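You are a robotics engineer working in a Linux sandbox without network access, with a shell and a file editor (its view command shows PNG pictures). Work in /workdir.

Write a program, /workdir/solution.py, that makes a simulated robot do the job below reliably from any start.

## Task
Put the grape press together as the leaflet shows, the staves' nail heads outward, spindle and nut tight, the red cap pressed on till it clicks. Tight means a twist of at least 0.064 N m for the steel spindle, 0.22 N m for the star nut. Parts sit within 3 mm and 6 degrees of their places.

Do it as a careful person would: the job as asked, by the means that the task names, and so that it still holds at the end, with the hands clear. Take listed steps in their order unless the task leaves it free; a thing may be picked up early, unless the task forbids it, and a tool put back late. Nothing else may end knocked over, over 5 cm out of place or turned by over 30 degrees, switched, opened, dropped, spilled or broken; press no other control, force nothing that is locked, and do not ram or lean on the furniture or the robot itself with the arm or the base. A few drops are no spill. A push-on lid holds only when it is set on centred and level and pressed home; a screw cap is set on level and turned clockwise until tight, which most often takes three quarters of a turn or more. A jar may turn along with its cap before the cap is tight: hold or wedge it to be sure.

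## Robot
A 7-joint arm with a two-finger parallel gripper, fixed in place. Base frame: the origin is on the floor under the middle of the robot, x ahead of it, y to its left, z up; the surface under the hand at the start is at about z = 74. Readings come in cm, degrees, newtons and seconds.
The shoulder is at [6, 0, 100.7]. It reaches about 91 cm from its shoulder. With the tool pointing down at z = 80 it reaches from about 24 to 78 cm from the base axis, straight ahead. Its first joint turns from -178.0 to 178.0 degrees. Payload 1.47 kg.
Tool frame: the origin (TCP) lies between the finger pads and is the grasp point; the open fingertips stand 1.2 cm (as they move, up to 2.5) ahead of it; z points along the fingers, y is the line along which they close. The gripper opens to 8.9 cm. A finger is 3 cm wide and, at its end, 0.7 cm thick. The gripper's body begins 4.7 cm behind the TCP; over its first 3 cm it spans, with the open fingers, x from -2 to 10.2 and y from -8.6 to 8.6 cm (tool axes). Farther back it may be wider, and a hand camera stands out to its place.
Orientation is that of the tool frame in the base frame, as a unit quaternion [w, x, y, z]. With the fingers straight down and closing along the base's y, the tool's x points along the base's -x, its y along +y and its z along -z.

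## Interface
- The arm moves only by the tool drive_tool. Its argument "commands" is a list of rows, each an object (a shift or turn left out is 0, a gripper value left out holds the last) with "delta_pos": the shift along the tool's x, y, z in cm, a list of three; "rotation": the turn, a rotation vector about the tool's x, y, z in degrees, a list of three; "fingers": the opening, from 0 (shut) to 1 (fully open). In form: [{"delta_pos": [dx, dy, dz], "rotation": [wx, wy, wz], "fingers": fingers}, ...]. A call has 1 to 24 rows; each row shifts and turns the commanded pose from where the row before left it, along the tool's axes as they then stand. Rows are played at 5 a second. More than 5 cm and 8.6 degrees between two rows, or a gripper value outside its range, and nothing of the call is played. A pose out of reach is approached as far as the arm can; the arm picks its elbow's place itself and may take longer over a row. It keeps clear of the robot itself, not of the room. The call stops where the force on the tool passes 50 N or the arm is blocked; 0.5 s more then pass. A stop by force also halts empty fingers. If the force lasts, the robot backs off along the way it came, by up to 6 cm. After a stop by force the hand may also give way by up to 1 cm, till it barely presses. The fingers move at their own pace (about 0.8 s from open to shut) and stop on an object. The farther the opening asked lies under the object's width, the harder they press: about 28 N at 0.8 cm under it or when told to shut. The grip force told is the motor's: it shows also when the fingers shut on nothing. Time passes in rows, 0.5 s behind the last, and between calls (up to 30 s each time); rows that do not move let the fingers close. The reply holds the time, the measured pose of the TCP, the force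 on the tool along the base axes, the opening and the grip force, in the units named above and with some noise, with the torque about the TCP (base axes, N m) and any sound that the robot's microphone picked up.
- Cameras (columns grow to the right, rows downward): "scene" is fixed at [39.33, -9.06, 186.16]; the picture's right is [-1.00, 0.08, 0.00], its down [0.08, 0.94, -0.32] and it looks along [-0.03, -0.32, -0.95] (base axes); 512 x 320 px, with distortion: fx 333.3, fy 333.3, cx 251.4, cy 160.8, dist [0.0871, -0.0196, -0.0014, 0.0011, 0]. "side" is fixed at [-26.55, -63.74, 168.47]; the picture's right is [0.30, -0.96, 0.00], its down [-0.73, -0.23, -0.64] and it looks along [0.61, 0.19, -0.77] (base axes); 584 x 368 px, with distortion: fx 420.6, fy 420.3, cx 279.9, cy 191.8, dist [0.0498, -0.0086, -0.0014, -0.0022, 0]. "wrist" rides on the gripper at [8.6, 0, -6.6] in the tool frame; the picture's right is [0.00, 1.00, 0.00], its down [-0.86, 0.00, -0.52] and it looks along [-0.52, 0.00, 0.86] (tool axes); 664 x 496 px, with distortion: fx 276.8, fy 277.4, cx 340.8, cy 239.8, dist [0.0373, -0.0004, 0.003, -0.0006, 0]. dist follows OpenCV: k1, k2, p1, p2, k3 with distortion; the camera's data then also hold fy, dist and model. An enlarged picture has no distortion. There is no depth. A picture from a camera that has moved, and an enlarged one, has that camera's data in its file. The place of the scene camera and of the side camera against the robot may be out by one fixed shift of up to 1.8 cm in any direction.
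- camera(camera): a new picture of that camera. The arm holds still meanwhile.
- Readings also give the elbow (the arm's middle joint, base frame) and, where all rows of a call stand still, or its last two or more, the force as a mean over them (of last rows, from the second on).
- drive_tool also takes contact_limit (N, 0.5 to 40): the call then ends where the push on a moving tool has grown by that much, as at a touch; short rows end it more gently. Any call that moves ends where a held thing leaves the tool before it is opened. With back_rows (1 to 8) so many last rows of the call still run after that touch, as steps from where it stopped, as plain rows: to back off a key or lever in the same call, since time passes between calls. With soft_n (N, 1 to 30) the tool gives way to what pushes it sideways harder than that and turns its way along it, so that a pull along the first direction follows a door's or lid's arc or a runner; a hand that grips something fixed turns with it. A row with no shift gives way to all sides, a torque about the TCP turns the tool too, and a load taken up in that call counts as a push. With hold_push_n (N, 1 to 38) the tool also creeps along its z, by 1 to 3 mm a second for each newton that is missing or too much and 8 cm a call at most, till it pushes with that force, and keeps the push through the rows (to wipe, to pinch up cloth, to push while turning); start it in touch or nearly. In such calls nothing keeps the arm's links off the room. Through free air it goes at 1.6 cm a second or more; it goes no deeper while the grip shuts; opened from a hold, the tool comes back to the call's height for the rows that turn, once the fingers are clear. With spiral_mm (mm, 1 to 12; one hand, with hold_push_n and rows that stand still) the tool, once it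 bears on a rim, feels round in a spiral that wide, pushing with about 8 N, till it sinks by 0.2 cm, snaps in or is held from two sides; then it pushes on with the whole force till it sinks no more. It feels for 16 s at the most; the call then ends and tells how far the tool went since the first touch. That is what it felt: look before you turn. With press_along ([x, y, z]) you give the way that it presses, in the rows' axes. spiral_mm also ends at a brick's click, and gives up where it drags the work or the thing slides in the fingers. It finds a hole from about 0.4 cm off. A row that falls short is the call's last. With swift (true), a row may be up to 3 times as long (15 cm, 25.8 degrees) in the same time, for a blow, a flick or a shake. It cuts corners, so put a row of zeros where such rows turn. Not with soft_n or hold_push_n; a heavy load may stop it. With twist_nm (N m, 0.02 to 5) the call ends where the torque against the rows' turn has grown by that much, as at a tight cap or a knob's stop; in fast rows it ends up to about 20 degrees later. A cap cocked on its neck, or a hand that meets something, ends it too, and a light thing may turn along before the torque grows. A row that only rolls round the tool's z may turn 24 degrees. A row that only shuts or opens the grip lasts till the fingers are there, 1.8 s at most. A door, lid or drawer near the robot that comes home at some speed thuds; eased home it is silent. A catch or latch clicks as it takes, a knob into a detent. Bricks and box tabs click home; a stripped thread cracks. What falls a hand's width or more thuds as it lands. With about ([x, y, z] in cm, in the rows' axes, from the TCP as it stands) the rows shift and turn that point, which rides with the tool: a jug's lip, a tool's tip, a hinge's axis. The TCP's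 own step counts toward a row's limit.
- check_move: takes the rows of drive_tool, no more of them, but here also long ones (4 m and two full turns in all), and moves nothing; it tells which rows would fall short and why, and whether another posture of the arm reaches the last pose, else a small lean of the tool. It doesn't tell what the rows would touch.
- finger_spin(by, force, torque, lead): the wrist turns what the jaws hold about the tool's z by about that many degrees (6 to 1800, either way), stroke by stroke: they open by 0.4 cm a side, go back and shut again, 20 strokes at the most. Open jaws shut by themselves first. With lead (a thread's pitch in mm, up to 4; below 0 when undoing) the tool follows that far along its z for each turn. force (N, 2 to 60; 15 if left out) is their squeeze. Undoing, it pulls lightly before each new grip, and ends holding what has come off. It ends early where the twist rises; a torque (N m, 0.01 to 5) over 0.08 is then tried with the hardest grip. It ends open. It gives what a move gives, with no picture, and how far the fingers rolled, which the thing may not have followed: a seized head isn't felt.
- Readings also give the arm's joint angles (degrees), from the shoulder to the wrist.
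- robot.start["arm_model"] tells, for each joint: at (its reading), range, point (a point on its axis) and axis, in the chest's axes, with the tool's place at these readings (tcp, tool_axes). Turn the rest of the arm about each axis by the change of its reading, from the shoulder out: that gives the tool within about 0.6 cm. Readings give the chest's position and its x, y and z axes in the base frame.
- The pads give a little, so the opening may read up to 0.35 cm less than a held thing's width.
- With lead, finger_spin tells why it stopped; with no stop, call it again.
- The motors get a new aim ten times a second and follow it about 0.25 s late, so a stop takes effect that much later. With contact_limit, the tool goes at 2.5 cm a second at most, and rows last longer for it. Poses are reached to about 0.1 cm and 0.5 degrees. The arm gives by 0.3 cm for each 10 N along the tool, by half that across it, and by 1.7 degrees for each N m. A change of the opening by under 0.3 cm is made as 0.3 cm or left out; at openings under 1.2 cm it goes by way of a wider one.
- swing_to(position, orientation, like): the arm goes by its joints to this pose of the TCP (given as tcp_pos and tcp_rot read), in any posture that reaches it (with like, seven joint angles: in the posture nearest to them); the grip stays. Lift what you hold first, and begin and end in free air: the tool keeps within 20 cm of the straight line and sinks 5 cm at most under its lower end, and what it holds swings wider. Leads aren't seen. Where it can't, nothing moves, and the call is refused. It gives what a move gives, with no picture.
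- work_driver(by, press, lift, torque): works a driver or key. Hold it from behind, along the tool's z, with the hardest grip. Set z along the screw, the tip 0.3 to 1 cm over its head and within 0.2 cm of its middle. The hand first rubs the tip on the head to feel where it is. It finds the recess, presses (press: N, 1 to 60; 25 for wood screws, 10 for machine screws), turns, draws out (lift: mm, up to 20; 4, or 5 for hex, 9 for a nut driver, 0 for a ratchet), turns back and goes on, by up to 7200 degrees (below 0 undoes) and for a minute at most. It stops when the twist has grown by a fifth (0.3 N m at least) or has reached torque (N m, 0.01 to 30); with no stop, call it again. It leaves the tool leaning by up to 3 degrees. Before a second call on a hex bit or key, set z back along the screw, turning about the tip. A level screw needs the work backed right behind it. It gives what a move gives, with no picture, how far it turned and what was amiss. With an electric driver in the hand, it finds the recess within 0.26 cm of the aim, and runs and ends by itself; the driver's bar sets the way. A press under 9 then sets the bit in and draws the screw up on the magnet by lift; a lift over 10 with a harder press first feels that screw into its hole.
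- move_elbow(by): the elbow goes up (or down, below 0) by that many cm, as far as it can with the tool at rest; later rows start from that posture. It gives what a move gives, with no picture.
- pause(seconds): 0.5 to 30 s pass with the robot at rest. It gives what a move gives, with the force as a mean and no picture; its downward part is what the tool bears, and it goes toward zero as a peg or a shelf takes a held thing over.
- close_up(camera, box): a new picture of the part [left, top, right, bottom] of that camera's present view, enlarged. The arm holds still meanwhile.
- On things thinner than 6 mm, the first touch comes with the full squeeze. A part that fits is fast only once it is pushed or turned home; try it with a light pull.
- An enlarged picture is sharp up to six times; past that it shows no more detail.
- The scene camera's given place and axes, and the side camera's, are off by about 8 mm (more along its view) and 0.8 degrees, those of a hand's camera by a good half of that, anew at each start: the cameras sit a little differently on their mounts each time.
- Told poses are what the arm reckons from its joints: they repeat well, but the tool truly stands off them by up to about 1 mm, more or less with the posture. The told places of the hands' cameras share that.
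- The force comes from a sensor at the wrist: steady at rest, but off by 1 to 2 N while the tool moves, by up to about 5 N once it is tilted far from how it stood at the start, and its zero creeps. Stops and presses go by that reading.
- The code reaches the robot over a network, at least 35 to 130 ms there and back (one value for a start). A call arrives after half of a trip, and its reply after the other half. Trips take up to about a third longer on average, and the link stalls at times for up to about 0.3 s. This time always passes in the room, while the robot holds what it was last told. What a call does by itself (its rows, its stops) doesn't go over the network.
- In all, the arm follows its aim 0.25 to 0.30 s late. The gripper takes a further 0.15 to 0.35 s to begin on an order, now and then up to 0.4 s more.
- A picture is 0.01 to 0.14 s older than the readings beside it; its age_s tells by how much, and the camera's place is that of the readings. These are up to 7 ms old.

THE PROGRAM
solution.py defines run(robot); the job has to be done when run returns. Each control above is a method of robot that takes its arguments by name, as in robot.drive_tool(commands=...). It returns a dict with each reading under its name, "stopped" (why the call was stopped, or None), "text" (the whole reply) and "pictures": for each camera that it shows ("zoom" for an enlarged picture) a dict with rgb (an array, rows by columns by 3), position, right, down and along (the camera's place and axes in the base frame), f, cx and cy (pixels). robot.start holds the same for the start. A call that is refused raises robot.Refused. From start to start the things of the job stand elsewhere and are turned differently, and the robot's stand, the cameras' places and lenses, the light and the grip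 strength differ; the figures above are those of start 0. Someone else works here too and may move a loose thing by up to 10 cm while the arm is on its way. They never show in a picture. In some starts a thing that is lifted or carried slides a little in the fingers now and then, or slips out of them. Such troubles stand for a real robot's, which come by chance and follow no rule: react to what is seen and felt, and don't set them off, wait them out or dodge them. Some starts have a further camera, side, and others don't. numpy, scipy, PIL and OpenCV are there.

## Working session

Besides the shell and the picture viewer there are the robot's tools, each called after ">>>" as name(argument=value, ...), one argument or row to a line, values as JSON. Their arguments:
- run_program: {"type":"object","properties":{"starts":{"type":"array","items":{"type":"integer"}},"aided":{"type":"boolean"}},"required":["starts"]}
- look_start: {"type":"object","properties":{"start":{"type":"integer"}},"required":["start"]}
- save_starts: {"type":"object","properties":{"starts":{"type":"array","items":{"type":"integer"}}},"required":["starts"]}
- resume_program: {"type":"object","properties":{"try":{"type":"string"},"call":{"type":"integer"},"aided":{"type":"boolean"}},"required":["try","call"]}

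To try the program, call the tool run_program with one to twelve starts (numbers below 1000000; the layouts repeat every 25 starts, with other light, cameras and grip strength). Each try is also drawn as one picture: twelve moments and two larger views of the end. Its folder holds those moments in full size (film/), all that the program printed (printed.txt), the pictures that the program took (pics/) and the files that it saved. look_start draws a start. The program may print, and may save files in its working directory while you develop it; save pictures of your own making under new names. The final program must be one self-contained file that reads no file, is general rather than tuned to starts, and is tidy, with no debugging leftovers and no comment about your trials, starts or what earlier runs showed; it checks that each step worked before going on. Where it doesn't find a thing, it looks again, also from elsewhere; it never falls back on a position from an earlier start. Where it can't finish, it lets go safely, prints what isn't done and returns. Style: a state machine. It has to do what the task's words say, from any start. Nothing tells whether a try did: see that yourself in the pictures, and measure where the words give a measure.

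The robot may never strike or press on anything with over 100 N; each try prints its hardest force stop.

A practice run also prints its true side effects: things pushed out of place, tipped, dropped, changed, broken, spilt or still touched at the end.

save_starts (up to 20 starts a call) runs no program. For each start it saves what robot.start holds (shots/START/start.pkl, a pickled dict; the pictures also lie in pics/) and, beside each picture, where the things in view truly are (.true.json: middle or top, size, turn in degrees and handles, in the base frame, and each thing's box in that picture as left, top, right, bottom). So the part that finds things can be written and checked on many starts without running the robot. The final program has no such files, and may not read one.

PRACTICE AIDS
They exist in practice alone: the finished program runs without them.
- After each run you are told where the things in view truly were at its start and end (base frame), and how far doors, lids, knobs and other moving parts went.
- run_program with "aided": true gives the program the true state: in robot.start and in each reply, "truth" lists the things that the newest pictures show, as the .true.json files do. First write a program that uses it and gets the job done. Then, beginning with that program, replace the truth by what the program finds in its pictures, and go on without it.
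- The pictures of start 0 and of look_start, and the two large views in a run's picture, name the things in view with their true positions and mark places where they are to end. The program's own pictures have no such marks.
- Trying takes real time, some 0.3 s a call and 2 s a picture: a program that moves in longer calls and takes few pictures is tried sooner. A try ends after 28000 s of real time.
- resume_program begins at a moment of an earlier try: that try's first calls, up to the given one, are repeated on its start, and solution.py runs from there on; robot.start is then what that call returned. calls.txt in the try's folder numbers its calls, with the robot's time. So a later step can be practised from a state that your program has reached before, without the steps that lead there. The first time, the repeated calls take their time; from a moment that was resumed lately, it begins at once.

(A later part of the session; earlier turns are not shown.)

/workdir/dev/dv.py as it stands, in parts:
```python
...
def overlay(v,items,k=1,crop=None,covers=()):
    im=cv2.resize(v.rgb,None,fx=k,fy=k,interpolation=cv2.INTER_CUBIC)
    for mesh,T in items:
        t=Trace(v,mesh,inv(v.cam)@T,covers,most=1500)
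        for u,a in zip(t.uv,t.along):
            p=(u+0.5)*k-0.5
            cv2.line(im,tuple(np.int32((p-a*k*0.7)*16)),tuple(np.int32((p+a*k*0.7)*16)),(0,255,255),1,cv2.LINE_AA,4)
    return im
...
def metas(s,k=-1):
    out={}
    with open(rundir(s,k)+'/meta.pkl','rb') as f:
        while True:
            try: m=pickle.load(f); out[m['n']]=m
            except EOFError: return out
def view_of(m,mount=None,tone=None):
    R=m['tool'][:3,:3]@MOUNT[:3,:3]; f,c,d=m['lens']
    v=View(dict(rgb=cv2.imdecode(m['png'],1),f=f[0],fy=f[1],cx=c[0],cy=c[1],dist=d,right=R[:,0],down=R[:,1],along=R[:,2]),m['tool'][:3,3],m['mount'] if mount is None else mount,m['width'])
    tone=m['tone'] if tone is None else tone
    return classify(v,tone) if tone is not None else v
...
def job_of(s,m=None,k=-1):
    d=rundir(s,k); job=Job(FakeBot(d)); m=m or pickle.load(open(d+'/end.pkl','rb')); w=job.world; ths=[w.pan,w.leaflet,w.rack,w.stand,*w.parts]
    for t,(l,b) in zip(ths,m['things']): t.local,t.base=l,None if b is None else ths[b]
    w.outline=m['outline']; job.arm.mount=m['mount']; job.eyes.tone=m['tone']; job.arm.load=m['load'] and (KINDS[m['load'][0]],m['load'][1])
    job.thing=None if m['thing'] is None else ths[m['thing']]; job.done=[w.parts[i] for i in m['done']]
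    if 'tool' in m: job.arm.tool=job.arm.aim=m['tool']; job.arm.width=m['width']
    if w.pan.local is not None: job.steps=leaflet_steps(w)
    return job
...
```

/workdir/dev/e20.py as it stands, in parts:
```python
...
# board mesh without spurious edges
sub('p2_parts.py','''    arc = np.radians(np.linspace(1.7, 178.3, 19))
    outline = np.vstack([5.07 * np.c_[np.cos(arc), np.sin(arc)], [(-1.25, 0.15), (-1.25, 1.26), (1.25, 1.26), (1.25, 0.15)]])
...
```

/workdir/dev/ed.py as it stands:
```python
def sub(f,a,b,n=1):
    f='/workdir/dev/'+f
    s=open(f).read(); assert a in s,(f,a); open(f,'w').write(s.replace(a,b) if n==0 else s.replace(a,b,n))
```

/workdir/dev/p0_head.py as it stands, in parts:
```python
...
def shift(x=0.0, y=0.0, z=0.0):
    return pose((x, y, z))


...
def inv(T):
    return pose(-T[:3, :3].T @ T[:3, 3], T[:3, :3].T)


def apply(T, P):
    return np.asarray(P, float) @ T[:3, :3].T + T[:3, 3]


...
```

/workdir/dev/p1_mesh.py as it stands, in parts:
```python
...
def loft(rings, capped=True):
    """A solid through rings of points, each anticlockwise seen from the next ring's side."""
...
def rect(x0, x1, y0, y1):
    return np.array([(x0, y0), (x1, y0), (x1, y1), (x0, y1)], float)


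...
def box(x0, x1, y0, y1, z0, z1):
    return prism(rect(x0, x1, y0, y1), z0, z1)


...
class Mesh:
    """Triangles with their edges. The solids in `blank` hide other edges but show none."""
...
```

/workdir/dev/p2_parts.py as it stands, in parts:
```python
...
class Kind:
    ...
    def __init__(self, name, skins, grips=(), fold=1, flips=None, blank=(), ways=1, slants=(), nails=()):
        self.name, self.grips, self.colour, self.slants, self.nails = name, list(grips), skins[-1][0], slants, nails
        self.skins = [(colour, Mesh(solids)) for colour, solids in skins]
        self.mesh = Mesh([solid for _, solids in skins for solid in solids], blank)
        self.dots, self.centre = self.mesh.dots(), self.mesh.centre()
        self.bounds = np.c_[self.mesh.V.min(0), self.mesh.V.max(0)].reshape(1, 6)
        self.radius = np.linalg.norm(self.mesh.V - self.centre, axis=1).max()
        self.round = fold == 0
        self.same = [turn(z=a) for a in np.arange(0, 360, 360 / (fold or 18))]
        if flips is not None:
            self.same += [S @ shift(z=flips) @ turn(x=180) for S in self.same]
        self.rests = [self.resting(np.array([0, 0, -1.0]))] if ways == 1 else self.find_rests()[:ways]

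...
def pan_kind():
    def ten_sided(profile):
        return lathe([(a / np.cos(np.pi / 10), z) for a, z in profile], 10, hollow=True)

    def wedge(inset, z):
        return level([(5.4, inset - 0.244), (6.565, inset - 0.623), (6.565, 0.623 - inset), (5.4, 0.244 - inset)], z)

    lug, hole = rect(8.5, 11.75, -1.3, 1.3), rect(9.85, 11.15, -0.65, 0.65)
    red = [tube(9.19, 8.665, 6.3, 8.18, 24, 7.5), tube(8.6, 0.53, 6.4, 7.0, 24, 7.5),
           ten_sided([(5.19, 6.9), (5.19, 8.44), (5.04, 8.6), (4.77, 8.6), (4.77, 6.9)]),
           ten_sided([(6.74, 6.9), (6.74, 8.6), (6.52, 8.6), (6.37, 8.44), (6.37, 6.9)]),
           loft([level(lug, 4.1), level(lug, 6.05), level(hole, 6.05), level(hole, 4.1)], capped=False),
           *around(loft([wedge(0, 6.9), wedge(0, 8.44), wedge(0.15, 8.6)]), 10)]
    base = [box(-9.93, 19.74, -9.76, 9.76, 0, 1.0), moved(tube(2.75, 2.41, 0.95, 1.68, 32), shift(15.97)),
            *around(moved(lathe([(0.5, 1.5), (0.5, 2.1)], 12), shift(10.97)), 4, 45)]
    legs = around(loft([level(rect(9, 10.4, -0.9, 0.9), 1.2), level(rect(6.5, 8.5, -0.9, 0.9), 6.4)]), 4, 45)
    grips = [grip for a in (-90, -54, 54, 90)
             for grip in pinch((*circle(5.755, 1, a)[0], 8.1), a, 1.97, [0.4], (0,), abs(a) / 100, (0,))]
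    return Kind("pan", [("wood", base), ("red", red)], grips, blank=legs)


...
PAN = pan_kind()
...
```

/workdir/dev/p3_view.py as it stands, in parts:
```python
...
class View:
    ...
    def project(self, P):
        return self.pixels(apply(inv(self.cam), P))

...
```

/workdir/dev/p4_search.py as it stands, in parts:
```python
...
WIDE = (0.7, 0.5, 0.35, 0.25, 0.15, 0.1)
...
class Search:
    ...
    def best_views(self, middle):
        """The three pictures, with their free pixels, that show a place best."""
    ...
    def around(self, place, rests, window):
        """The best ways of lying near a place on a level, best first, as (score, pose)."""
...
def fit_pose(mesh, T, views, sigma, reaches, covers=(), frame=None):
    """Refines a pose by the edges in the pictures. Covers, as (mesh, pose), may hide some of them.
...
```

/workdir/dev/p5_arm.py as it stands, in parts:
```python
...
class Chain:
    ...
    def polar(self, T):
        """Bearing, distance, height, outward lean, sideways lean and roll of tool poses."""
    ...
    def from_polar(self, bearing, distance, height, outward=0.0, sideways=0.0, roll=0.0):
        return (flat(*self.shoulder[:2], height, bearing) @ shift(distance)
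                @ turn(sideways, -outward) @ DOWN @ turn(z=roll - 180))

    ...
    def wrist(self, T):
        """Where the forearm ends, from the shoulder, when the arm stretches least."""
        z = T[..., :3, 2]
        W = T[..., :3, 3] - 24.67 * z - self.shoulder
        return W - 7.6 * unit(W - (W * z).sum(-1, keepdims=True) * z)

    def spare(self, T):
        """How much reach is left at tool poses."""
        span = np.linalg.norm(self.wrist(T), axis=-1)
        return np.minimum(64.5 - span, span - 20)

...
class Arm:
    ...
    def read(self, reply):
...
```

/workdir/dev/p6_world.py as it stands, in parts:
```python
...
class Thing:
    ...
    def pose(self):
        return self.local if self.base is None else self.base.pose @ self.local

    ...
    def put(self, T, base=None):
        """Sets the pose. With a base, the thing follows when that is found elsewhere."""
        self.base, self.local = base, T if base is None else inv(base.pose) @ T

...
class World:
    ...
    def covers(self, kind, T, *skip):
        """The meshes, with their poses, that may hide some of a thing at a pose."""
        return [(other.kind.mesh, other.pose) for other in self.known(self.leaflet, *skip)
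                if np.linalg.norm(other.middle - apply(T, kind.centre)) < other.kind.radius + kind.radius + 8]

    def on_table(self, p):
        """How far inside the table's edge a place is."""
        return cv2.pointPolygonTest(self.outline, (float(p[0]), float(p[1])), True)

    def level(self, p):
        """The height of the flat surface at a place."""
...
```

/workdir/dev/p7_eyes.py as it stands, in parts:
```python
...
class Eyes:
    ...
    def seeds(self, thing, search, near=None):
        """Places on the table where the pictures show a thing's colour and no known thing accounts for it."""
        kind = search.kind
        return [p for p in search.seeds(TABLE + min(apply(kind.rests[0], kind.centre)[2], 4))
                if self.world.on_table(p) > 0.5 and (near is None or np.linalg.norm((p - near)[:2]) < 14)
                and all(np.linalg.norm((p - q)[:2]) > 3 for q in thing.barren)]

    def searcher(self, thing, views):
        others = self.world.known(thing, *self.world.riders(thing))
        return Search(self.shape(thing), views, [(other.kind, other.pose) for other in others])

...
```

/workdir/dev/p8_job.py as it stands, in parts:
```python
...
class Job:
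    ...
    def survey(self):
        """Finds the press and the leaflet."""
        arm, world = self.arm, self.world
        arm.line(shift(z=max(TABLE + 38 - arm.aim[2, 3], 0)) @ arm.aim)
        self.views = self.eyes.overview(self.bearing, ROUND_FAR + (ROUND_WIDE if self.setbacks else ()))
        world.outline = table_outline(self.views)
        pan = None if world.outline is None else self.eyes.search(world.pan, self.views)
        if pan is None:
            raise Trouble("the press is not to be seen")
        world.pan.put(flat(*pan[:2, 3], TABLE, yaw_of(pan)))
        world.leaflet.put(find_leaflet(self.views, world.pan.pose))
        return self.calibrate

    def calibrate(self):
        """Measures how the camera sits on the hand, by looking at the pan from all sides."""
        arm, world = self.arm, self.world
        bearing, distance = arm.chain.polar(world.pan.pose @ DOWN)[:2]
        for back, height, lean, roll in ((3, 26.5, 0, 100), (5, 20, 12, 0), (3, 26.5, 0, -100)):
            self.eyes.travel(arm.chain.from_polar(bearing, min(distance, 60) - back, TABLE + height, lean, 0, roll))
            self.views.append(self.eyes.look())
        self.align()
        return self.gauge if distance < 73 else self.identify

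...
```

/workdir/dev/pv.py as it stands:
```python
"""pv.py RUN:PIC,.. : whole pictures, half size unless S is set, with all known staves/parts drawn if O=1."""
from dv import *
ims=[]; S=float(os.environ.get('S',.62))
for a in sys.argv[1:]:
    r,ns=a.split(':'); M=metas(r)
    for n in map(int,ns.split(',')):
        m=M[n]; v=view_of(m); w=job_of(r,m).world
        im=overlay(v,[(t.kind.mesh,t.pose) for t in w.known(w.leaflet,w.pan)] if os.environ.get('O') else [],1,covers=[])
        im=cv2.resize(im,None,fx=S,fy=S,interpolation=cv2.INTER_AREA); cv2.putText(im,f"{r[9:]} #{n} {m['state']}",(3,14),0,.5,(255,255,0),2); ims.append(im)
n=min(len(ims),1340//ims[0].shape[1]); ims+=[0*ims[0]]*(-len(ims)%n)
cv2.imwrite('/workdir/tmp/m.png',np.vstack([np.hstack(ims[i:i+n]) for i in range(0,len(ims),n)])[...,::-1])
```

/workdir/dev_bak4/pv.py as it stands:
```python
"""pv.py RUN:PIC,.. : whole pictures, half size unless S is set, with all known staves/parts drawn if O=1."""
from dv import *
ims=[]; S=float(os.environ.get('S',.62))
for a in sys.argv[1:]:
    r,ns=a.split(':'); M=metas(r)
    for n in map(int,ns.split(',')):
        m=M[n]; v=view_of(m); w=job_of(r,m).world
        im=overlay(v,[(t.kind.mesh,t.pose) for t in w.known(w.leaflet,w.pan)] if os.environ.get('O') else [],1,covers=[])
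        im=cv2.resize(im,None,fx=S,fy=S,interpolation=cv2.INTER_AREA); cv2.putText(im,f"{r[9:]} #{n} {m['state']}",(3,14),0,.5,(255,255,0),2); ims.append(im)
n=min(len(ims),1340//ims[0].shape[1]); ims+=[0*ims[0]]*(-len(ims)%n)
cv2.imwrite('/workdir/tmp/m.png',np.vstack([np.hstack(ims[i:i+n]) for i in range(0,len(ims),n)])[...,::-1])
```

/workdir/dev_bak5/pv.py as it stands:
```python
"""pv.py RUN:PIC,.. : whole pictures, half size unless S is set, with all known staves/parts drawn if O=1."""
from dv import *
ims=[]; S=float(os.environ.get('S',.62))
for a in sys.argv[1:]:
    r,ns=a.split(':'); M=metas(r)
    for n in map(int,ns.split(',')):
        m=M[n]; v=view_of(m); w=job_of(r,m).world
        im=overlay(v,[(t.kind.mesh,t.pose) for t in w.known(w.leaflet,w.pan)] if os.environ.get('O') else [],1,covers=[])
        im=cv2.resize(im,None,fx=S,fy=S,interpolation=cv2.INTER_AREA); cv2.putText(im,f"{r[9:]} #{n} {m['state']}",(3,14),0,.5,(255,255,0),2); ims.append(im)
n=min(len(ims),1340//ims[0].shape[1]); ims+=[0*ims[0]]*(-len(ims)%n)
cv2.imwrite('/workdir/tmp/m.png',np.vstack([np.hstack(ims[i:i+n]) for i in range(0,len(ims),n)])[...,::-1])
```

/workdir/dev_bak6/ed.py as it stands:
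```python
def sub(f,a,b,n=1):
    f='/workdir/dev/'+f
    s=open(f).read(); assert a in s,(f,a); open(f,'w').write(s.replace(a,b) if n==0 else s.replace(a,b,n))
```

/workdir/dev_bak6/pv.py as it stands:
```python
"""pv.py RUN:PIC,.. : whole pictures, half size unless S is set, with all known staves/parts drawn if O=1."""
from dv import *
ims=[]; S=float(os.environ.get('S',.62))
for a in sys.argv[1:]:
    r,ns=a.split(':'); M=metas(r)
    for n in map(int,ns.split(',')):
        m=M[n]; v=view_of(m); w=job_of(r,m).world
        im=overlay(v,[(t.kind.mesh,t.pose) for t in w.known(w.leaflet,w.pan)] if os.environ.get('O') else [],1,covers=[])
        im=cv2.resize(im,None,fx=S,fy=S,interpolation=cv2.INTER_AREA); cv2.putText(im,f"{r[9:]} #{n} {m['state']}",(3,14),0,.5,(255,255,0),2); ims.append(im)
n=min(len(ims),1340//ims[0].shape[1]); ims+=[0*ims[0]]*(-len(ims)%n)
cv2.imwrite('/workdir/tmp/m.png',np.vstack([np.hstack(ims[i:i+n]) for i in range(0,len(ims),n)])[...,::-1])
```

View /workdir/runs/033_start186/film.png

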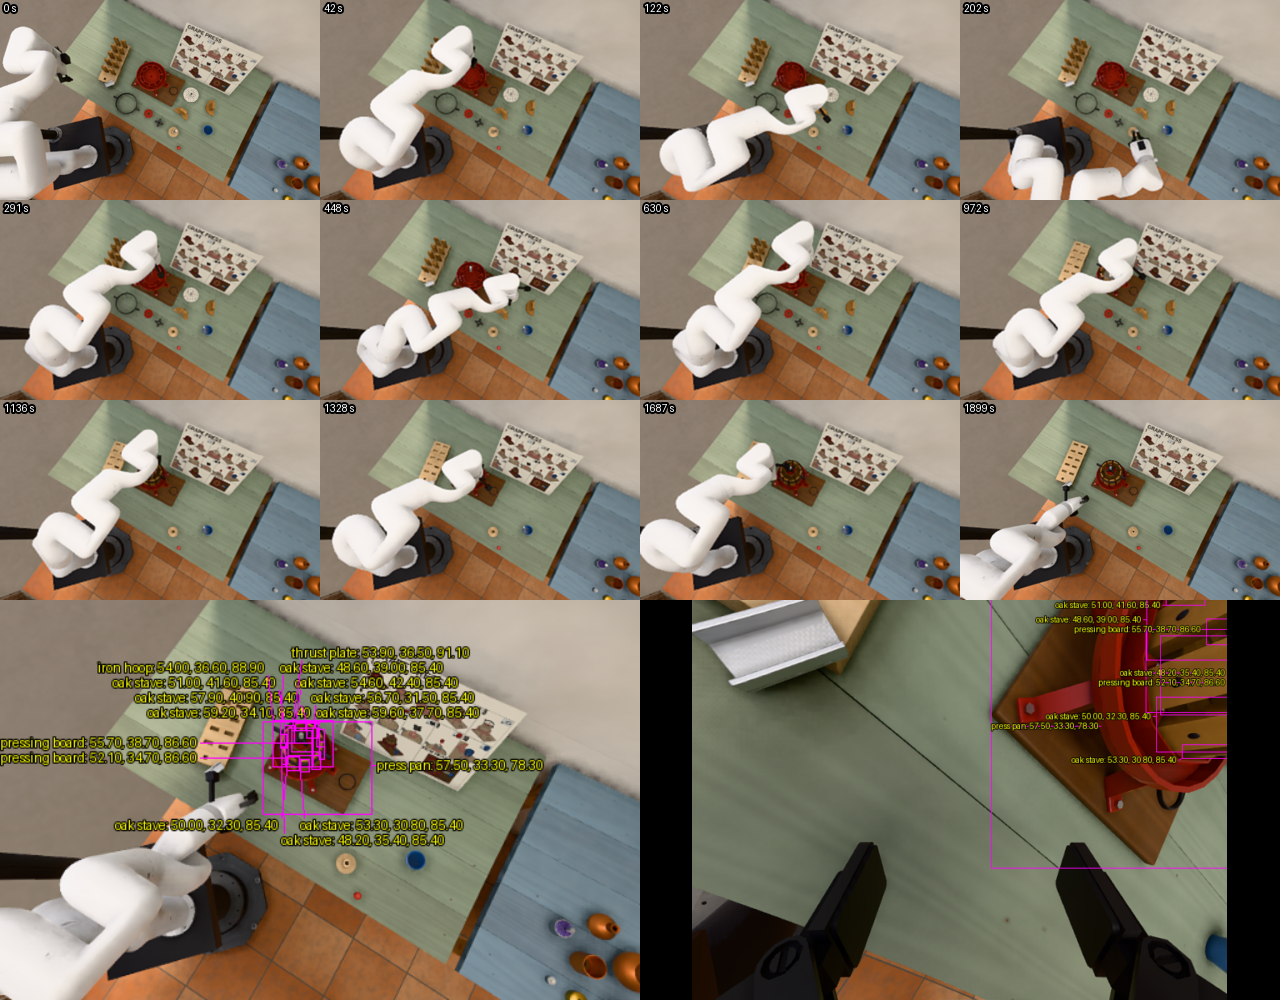

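```bash
cd /workdir/dev; grep -n "\[17\]" ../runs/033_start186/log.txt | head -1; awk '/\[17\]/{f=1} f' ../runs/033_start186/log.txt | grep -v "fit spout" | head -60 | cut -c1-200; cat dv.py; python - <<'E'
from dv import *
M=metas('033_start186')
last=None
for n in sorted(M):
    m=M[n]; T=m['things'][4+8][0]
    p=None if T is None else tuple(T[:3,3].round(1))
    if p!=last: print(n,m['state'],p); last=p
E
```

```text
441:1201/1439 [17] choose 
1201/1439 [17] choose 
1201/1439 [17] prepare 
1201/1513 [17] drag [54.33 26.22 75.84] z [-0. -0.  1.]
      DRAG [ 27.  55.  79.  18.  55. -47.] [-2.59 -9.66  0.  ] to [51.74 16.56 75.84]
1253/1545 [17] choose 
1253/1545 [17] examine 
      pic 87 err [0. 0. 0.] q [ 18  10   0 122   0  48 -82]
      pic 88 err [0. 0. 0.] q [ 24   7  -5 125   1  47  -1]
      pic 89 err [0. 0. 0.] q [ 30  10  -9 123   2  48  80]
      out cap 0.38 [54.3 21.6 79.1] [ 0.74 -0.66  0.08] 0.35 [54.6 20.5 79.4] [ 0.39 -0.69 -0.61]
1266/1567 [17] choose 
1266/1567 [17] find 
      pic 90 err [0. 0. 0.] q [ 30   2  -8 113   0  65  77]
      pic 91 err [0. 0. 0.] q [ 24   2  -6 113   0  66 -77]
      fit cap r0.70 s0.79 [-0.09 -0.15 -0.  ] [ 0.   0.  -0.5]
      fit cap r0.70 s0.72 [-0.08  0.14 -0.  ] [ 0.  -0.   0.3]
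      fit cap r0.70 s0.65 [ 0.05 -0.17 -0.  ] [ 0. -0.  0.]
      fit cap r0.70 s0.80 [-0.06 -0.15 -0.  ] [ 0. -0. -0.]
1288/1579 [17] choose 
1288/1579 [17] examine 
      pic 92 err [0. 0. 0.] q [ 32  18  -5 103   2  59 -83]
      pic 93 err [0. 0. 0.] q [ 41  15 -13 106   4  59  -2]
      pic 94 err [0. 0. 0.] q [ 51  19 -23 102   9  61  76]
      fit pan+ r0.25 s0.76 [-0.03  0.    0.01] [ 0.  -0.   0.1]
      out cap 0.90 [54.7 26.7 78.2] [-0.25 -0.97 -0.05] 0.90 [54.6 25.9 76.4] [-0.94 -0.24  0.26]
1300/1606 [17] choose 
1300/1606 [17] prepare 
1300/1615 [17] drag [54.68 26.7  78.2 ] z [-0.94 -0.35  0.05]
   TROUBLE there is no way to get at the cap
1300/1617 [17] recover 
1328/1629 [17] choose 
1328/1629 [17] find 
      pic 95 err [0. 0. 0.] q [ 50  16 -23  93   6  73  73]
      pic 96 err [0. 0. 0.] q [ 35  15  -9  92   2  73 -78]
      fit cap r0.70 s0.12 [-0.1   0.15 -0.  ] [-0.  -0.   0.1]
      fit cap r0.70 s0.08 [-0.1   0.26  0.  ] [-0. -0.  0.]
      fit cap r0.70 s0.28 [-0.19 -0.36 -0.  ] [ 0. -0. -0.]
      fit cap r0.70 s0.36 [-0.25 -0.1  -0.  ] [ 0. -0. -0.]
      fit cap r0.70 s0.15 [-0.2  -0.07  0.  ] [-0.  -0.   0.5]
      out cap 1.17 [63.9 35.3 78.8] [ 0.57  0.7  -0.43] 1.01 [64.2 35.5 78.7] [ 0.54 -0.74  0.39]
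1337/1655 [17] choose 
1337/1655 [17] examine 
      pic 97 err [0. 0. 0.] q [ 36  44 -10  61   7  76 -49]
      pic 98 err [0. 0. 0.] q [ 45  46 -23  62  17  76  28]
      pic 99 err [0. 0. 0.] q [ 53  34 -28  78  17  62  93]
      fit pan+ r0.25 s0.73 [0.01 0.05 0.01] [-0.  -0.  -0.1]
      out cap 0.94 [63.2 36.9 76.1] [-0.19 -0.31 -0.93] 0.94 [63.4 36.9 76.4] [-0.72  0.69  0.06]
1365/1688 [17] choose 
1365/1688 [17] prepare 
1365/1728 [17] drag [63.16 36.86 76.06] z [-0.34 -0.12  0.93]
   TROUBLE there is no way to get at the cap
1365/1729 [17] recover 
1396/1742 [17] choose 
1396/1742 [17] find 
      pic 100 err [0. 0. 0.] q [ 51  26 -22  86  11  60  60]
      pic 101 err [0. 0. 0.] q [ 32  25   0  85   0  60 -67]
      fit cap r0.70 s0.24 [ 0.21  0.26 -0.  ] [ 0.  -0.   0.2]
      fit cap r0.70 s0.12 [ 0.1   0.33 -0.  ] [-0.   0.  -0.1]
      fit cap r0.70 s0.32 [ 0.08  0.33 -0.  ] [-0.  0.  0.]
      fit cap r0.70 s0.24 [ 0.14  0.27 -0.  ] [-0.  0. -0.]
import sys,pickle,os
D='/workdir/dev/'
for _f in sorted(os.listdir(D)):
    if _f[0]=='p' and _f[1].isdigit() and _f.endswith('.py'): exec(compile(open(D+_f).read(),D+_f,'exec'))
from mont import mont
np.set_printoptions(precision=3,suppress=True,linewidth=200)
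def load(run,mount=MOUNT):
    S=pickle.load(open(f'/workdir/runs/{run}/shots.pkl','rb'))
    V=[View(s[1],s[2],mount) for s in S]
    if run.startswith('020'):
        st=pickle.load(open(f'/workdir/shots/{run[9:]}/start.pkl','rb')); off=Rotation.from_quat(np.roll(st['tcp_rot'],-1)).as_matrix().T@(np.array(st['pictures']['wrist']['position'])-st['tcp_pos'])
        V=[View(s[1],np.array(s[1]['position'])-v.tool[:3,:3]@off,mount) for s,v in zip(S,V)]
    for v,s in zip(V,S): v.name=s[0]
    return V
def overlay(v,items,k=1,crop=None,covers=()):
    im=cv2.resize(v.rgb,None,fx=k,fy=k,interpolation=cv2.INTER_CUBIC)
    for mesh,T in items:
        t=Trace(v,mesh,inv(v.cam)@T,covers,most=1500)
        for u,a in zip(t.uv,t.along):
            p=(u+0.5)*k-0.5
            cv2.line(im,tuple(np.int32((p-a*k*0.7)*16)),tuple(np.int32((p+a*k*0.7)*16)),(0,255,255),1,cv2.LINE_AA,4)
    return im
def fit_shape(build,par,free,groups,mount_sigma=0,reaches=(.4,.3,.2,.12,.08,.05,.04,.04),verbose=True,psig=(1,1,0,0,0,5)):
    """groups: list of dict(views, T, name); build(name,par)->Mesh"""
    from scipy.optimize import least_squares
    ng=len(groups); x=np.zeros(len(free)+6*ng+6)
    sig=np.r_[[0.3]*len(free),np.concatenate([g.get('sig',psig) for g in groups]),np.ones(6)*mount_sigma]
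    fr=np.nonzero(sig)[0]
    def state(x):
        p=dict(par); p.update({k:par[k]+x[i] for i,k in enumerate(free)})
        out=[];cache={}
        for gi,g in enumerate(groups):
            if g['name'] not in cache: cache[g['name']]=build(g['name'],p)
            m=cache[g['name']]; T=g['T']@nudge(x[len(free)+6*gi:])
            for v in g['views']: out.append((v,m,inv(v.cam@nudge(x[-6:]))@T))
        return p,out
    for reach in reaches:
        tr=[Trace(*e,most=800).search(reach) for e in state(x)[1]]
        def err(x):
            o=[]
            for t,(v,m,T) in zip(tr,state(x)[1]):
                t.P=m.V[t.E[:,0]]*(1-t.t)+m.V[t.E[:,1]]*t.t; o.append(t.errors(T))
            return np.concatenate(o)
        e=err(x); J=np.stack([(err(x+1e-3*(np.arange(len(x))==i))-e)/1e-3 for i in fr],1)
        wt=np.concatenate([t.weight for t in tr]); wd=np.concatenate([np.full(len(t.weight),max(.8,t.reach/3)) for t in tr]); st=np.zeros(len(fr))
        for _ in range(6):
            w=.15*wt/(1+((e+J@st)/wd)**2)**2/wd**2
            H=J.T@(J*w[:,None])+np.diag(sig[fr]**-2.); st=-np.linalg.solve(H,J.T@(w*e)+x[fr]/sig[fr]**2)
        x[fr]+=st
    sp=np.zeros(len(x)); sp[fr]=np.sqrt(np.diag(np.linalg.inv(H)))
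    e=err(x); p=state(x)[0]
    if verbose:
        print('inl',np.mean((abs(e)<1.2)&(wt>0)),'med',np.median(abs(e[wt>0])))
        print({k:(round(float(p[k]),3),round(float(sp[i]),3)) for i,k in enumerate(free)})
    Ts=[g['T']@nudge(x[len(free)+6*gi:]) for gi,g in enumerate(groups)]
    if verbose:
        for T in Ts: print(T[:3,3],round(yaw_of(T),2),round(tilt_of(T),2))
        if mount_sigma: print('mount',x[-6:],sp[-6:])
    return p,Ts,x[-6:]
def ortho(v,T,x0,x1,y0,y1,res=40,grid=1):
    xs=np.arange(x0,x1,1/res); ys=np.arange(y1,y0,-1/res)
    P=np.dstack([*np.meshgrid(xs,ys),np.zeros((len(ys),len(xs)))])
    im=v.sample(v.rgb,v.project(apply(T,P))).copy()
    if grid:
        for x in np.arange(np.ceil(x0),x1,grid):
            for y in np.arange(np.ceil(y0),y1,grid):
                cv2.circle(im,(int((x-x0)*res),int((y1-y)*res)),2 if (x==0 or y==0) else 1,(0,255,255) if x%5 or y%5 else (255,255,0),-1)
    return im
def tri(obs):
    A=np.zeros((3,3));b=np.zeros(3)
    for v,uv in obs:
        d=unit(v.on_level([uv],0)[0]-v.cam[:3,3]); Pm=np.eye(3)-np.outer(d,d); A+=Pm;b+=Pm@v.cam[:3,3]
    p=np.linalg.solve(A,b); return p,[np.round(v.project(p)-uv,1) for v,uv in obs]
import json
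def truth(s):
    th=json.load(open(f'/workdir/shots/{s}/pics/000_scene.true.json'))['things']; o={}
    for t in th: o.setdefault(t['name'],[]).append(flat(*t['centre'][:2],74,t['yaw']))
    return o
import glob
KINDS={k.name:k for k in (PAN,RACK,STAND,SPINDLE,GRID,STAVE,HOOP,BOARD,PLATE,NUT,CAP,CUP,SPOUT)}
def rundir(s,k=-1):
    return '/workdir/runs/'+s if isinstance(s,str) else sorted(glob.glob(f'/workdir/runs/*_start{s}'))[k]
def metas(s,k=-1):
    out={}
    with open(rundir(s,k)+'/meta.pkl','rb') as f:
        while True:
            try: m=pickle.load(f); out[m['n']]=m
            except EOFError: return out
def view_of(m,mount=None,tone=None):
    R=m['tool'][:3,:3]@MOUNT[:3,:3]; f,c,d=m['lens']
    v=View(dict(rgb=cv2.imdecode(m['png'],1),f=f[0],fy=f[1],cx=c[0],cy=c[1],dist=d,right=R[:,0],down=R[:,1],along=R[:,2]),m['tool'][:3,3],m['mount'] if mount is None else mount,m['width'])
    tone=m['tone'] if tone is None else tone
    return classify(v,tone) if tone is not None else v
class FakeBot:
    Refused=ValueError
    def __init__(s,d): s.start=pickle.load(open(d+'/start.pkl','rb'))
def job_of(s,m=None,k=-1):
    d=rundir(s,k); job=Job(FakeBot(d)); m=m or pickle.load(open(d+'/end.pkl','rb')); w=job.world; ths=[w.pan,w.leaflet,w.rack,w.stand,*w.parts]
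    for t,(l,b) in zip(ths,m['things']): t.local,t.base=l,None if b is None else ths[b]
    w.outline=m['outline']; job.arm.mount=m['mount']; job.eyes.tone=m['tone']; job.arm.load=m['load'] and (KINDS[m['load'][0]],m['load'][1])
    job.thing=None if m['thing'] is None else ths[m['thing']]; job.done=[w.parts[i] for i in m['done']]
    if 'tool' in m: job.arm.tool=job.arm.aim=m['tool']; job.arm.width=m['width']
    if w.pan.local is not None: job.steps=leaflet_steps(w)
    return job
def crop(v,items,p,size=240,k=4):
    return cv2.getRectSubPix(overlay(v,items,k),(size,size),tuple(map(float,v.project(p)*k)))
RATED=[]; _l0=leaders
def leaders(kind,rated,count):
    if isinstance(rated,list): RATED[:]=[rated]
    return _l0(kind,rated,count)
def top(kind,n=3):
    R=RATED[0]
    return [([m for m,X in R if X is T][0],T) for T in _l0(kind,R,n)]
9 approach (np.float64(54.3), np.float64(26.2), np.float64(75.0))
87 examine (np.float64(51.7), np.float64(16.3), np.float64(75.0))
90 find None
92 examine (np.float64(54.3), np.float64(27.7), np.float64(76.1))
95 find None
97 examine (np.float64(64.1), np.float64(34.6), np.float64(78.4))
100 find None
102 examine (np.float64(59.0), np.float64(43.6), np.float64(83.2))
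105 examine (np.float64(38.4), np.float64(47.0), np.float64(76.4))
108 find None
110 examine (np.float64(44.2), np.float64(37.1), np.float64(76.1))
113 examine (np.float64(33.2), np.float64(37.0), np.float64(75.8))
116 find None
118 examine (np.float64(45.0), np.float64(36.1), np.float64(76.1))
121 examine (np.float64(36.0), np.float64(44.4), np.float64(75.8))
124 find None
126 examine (np.float64(43.4), np.float64(38.5), np.float64(83.7))
129 examine (np.float64(44.6), np.float64(39.2), np.float64(76.5))
```

```bash
cd /workdir/dev; O=1 S=.66 python pv.py 033_start186:2,7,8,87
```

```text
(no output)
```

View /workdir/tmp/m.png

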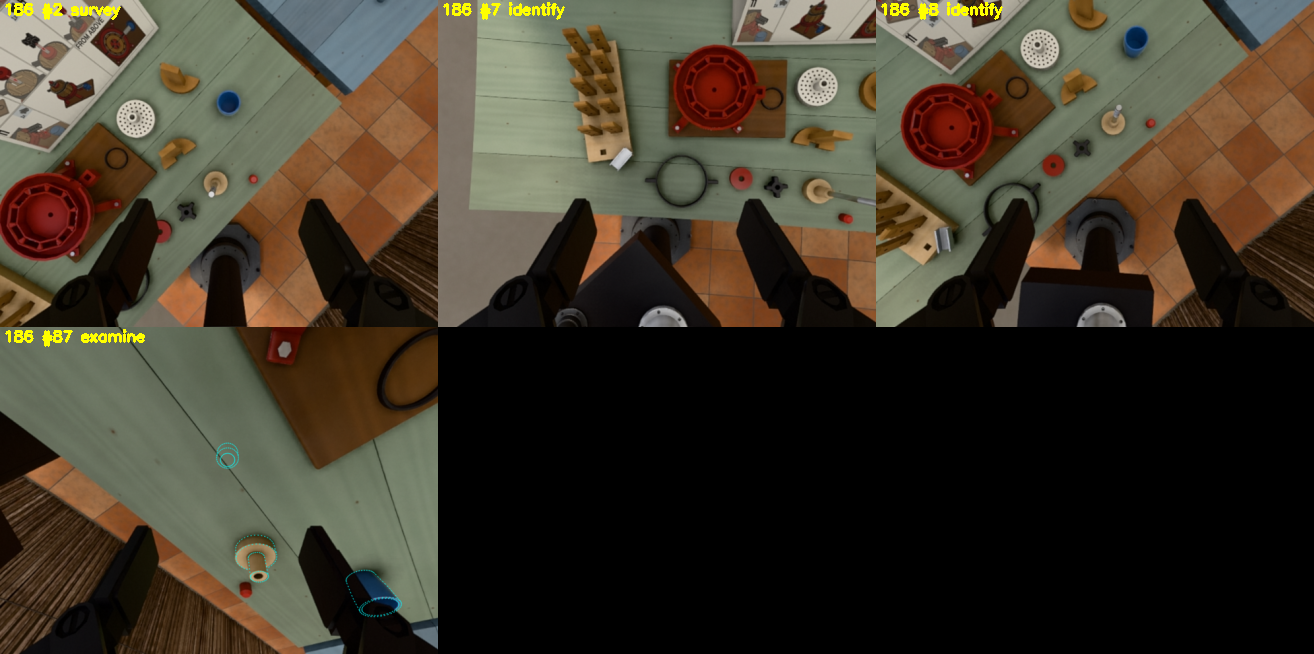

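```bash
cd /workdir/dev; cat > t47.py <<'E'
from dv import *
r=sys.argv[1]; k=int(sys.argv[2])
M=metas(r); n0=min(n for n in M if M[n]['state'] not in('survey','calibrate','gauge','identify'))
job=job_of(r,M[n0]); w=job.world; e=job.eyes
views=[view_of(M[n],M[n0]['mount'],M[n0]['tone']) for n in sorted(M) if M[n]['state'] in('survey','identify')]
th=w.parts[k]; print(th.kind.name,th.pose[:3,3]); th.put(None)
s=e.searcher(th,views)
for p in e.seeds(th,s)[:12]:
    f=s.around((p[0],p[1],w.level(p)),th.kind.rests[:1],0.7*th.kind.radius+1)[0]
    shown=[v for v,_ in s.best_views(apply(f[1],th.kind.centre))]
    T,sh=fit_pose(th.kind.mesh,f[1],shown,(1,1,.05,.1,.1,5),WIDE,e.covers(th.kind,f[1],th))
    print(p,apply(inv(w.pan.pose),p),round(w.on_table(p),1),round(f[0],2),round(sh,2))
ims=[]
for v,fr in zip(views,s.free):
    im=v.rgb.copy(); im[...,1]=np.maximum(im[...,1],255*v.colours[th.kind.colour]*fr); ims.append(im)
cv2.imwrite('/workdir/tmp/m.png',np.vstack([np.hstack(ims[:2]),np.hstack(ims[3:5])])[...,::-1])
E
python t47.py 033_start186 8
```

```text
cap [54.325 26.218 74.997]
[54.217 26.632 74.841] [ 6.919 -7.067  0.841] 24.7 0.67 0.71
[53.522 29.253 74.841] [ 4.633 -5.607  0.841] 26.1 0.29 0.42
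[54.736 28.657 74.841] [ 5.931 -5.225  0.841] 26.5 0.0 0.49
[63.807 37.406 74.841] [6.688 7.355 0.841] 32.2 0.58 0.5
[43.951 36.292 74.841] [-7.177 -6.902  0.841] 24.2 0.63 0.73
[53.772 46.661 74.841] [-6.962  7.378  0.841] 32.8 0.68 0.5
[59.397 -8.464 74.841] [ 34.482 -29.401   0.841] 3.4 0.8 0.97
[54.15  25.357 74.841] [ 7.732 -8.051  0.841] 23.8 0.68 0.73
[65.384 37.108 74.841] [8.051 8.203 0.841] 31.3 0.58 0.5
[52.775 48.261 74.841] [-8.779  7.882  0.841] 32.4 0.68 0.5
[42.102 36.353 74.841] [-8.58  -8.108  0.841] 22.9 0.59 0.72
[60.557 -9.425 74.841] [ 35.986 -29.324   0.841] 3.5 0.81 0.97
```

View /workdir/tmp/m.png

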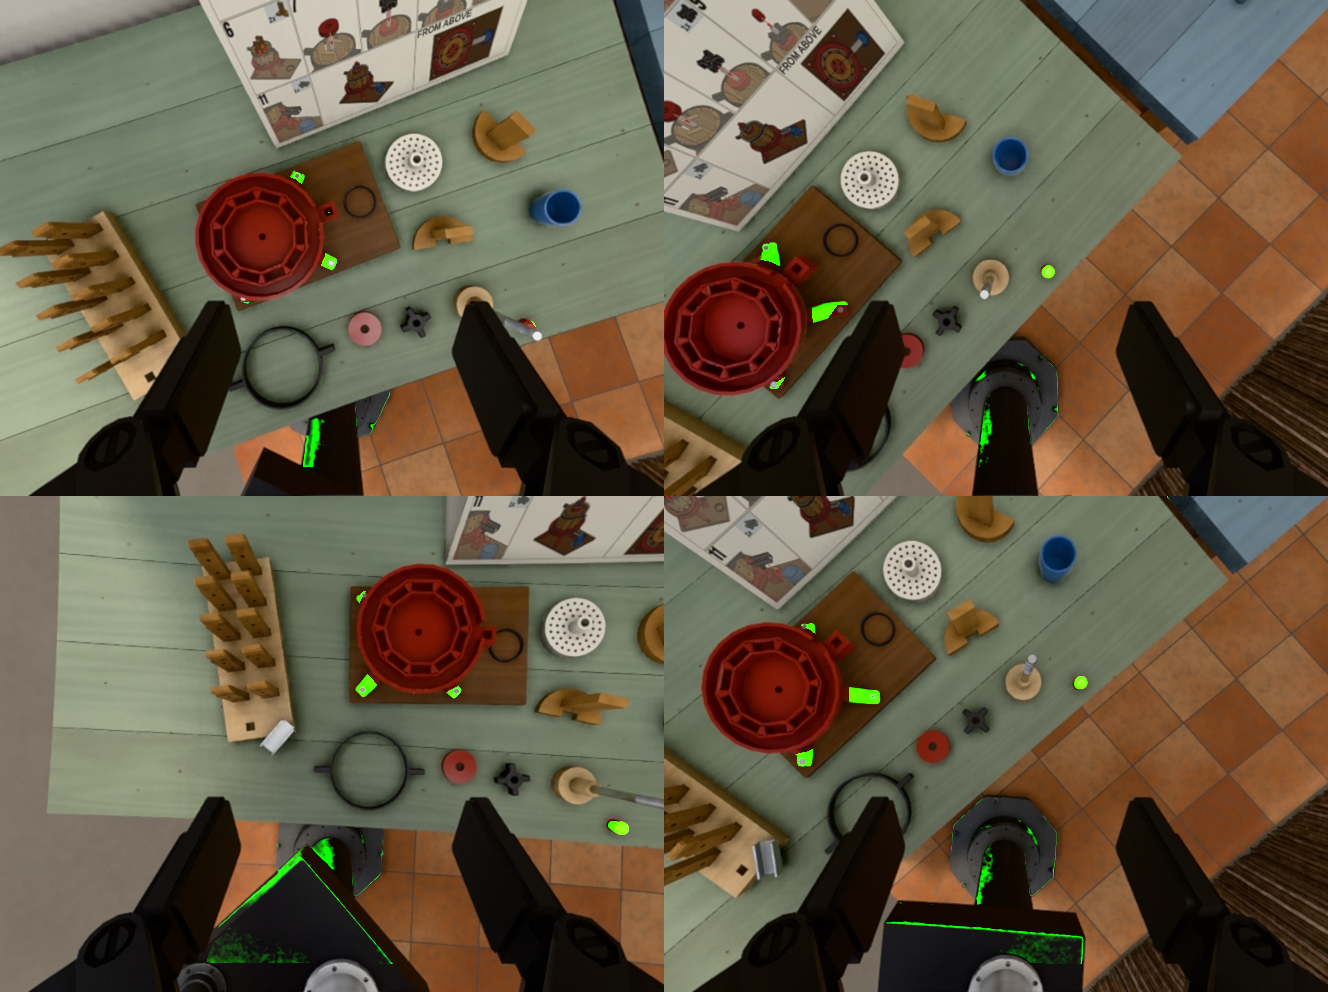

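```bash
cd /workdir/dev; cat > e25.py <<'E'
from ed import sub
sub('p2_parts.py','''        self.skins = [(colour, Mesh(solids)) for colour, solids in skins]
''','''        self.skins = [(colour, Mesh(solids, blank if colour == self.colour else ())) for colour, solids in skins]
''')
sub('p2_parts.py','''    legs = around(loft([level(rect(9, 10.4, -0.9, 0.9), 1.2), level(rect(6.5, 8.5, -0.9, 0.9), 6.4)]), 4, 45)
''','''    legs = [*around(loft([level(rect(8.8, 10.4, -0.95, 0.95), 1.2), level(rect(6.3, 8.5, -0.95, 0.95), 6.4)]), 4, 45),
            *around(box(8.8, 12.0, -0.95, 0.95, 0.98, 1.5), 4, 45)]
''')
E
python e25.py; cat > t48.py <<'E'
from dv import *
ims=[]
for a in sys.argv[1:]:
    r,ns=a.split(':'); M=metas(r)
    for n in map(int,ns.split(',')):
        m=M[n]; v=view_of(m); w=job_of(r,m).world
        legs=Mesh(PAN.mesh.blank); im=overlay(v,[(legs,w.pan.pose)],2)
        c=np.int32(v.project(apply(w.pan.pose,(0,0,2)))*2).clip((330,250),(1328-330,992-250))
        ims.append(im[c[1]-250:c[1]+250,c[0]-330:c[0]+330])
cv2.imwrite('/workdir/tmp/m.png',np.vstack([np.hstack(ims[:2]),np.hstack(ims[2:4])])[...,::-1])
E
python t48.py 033_start186:92,94,118,120
```

```text
(no output)
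```

View /workdir/tmp/m.png

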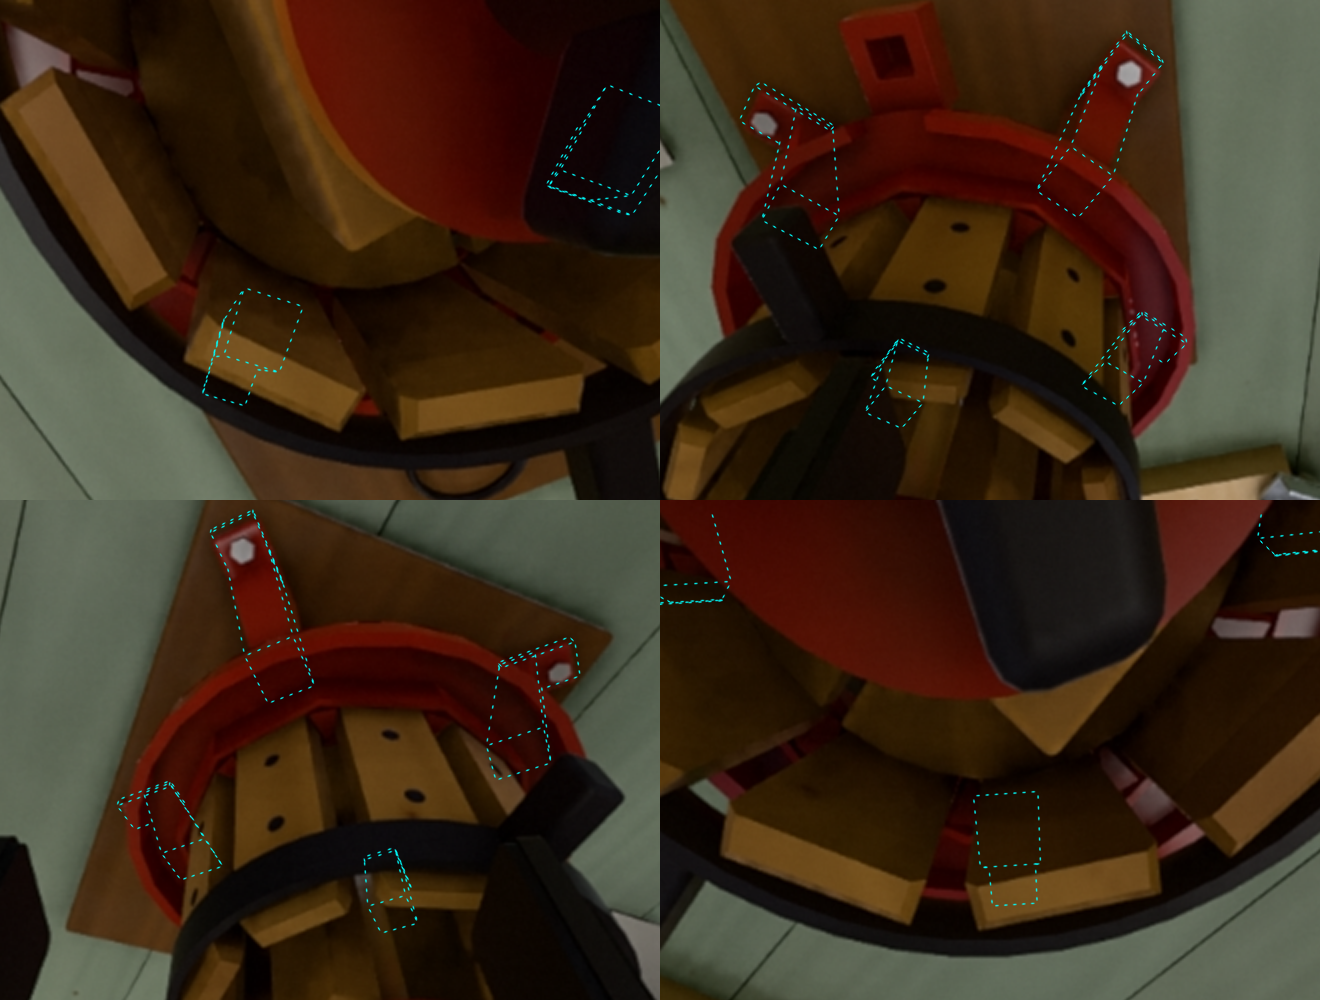

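```bash
cd /workdir/dev; python t47.py 033_start186 8; cat > t49.py <<'E'
from dv import *
r='033_start186'; job=job_of(r); w=job.world; c=w.chain
print(open(f'/workdir/runs/{r}/calls.txt').read()[-900:])
T=c.from_polar(45,51,80,40,0,-44); T=shift(-7.07,-7.07,0)@T
T=shift(z=0.8)@T@shift(z=-5)
print(c.polar(T),c.spare(T),np.linalg.norm(c.wrist(T)))
for dz in range(0,30,3):
    U=shift(z=dz)@T; print(dz,c.spare(U))
E
python t49.py
```

```text
cap [54.325 26.218 74.997]
[59.397 -8.464 74.841] [ 34.482 -29.401   0.841] 3.4 0.8 0.97
[60.557 -9.425 74.841] [ 35.986 -29.324   0.841] 3.5 0.81 0.97
[61.772 36.182 74.841] [6.019 5.077 0.841] 34.5 0.0 0.49
803 1806.5 s drive_tool
804 1809.0 s drive_tool
805 1812.1 s drive_tool
806 1813.4 s drive_tool
807 1814.9 s drive_tool
808 1816.8 s drive_tool
809 1819.7 s drive_tool
810 1820.6 s drive_tool
811 1820.7 s camera
812 1823.8 s drive_tool
813 1824.7 s drive_tool
814 1824.9 s camera
815 1828.0 s drive_tool
816 1828.9 s drive_tool
817 1829.1 s camera
818 1860.0 s drive_tool
819 1863.5 s drive_tool
820 1866.2 s drive_tool
821 1867.1 s drive_tool
822 1869.6 s drive_tool
823 1875.1 s drive_tool
824 1877.8 s drive_tool
825 1879.3 s drive_tool
826 1880.8 s drive_tool
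827 1882.7 s drive_tool
828 1884.2 s drive_tool
829 1885.1 s drive_tool
830 1886.7 s drive_tool
831 1887.5 s drive_tool
832 1889.1 s drive_tool
833 1890.0 s drive_tool
834 1891.7 s drive_tool
835 1892.6 s drive_tool
836 1894.2 s drive_tool
837 1895.1 s drive_tool
838 1896.8 s drive_tool
839 1897.7 s drive_tool
840 1899.3 s drive_tool

[ 45.     37.788  84.63   40.      0.    -44.   ] -3.7624358492630563 16.237564150736944
0 -3.7624358492630563
3 -3.8637486908628063
6 -3.4138997026436044
9 -2.455233263554053
12 -1.0648750572214496
15 0.6702460885440047
18 2.6711091507077107
21 4.8736669368558765
24 7.229018044137607
27 9.70083400193177
```

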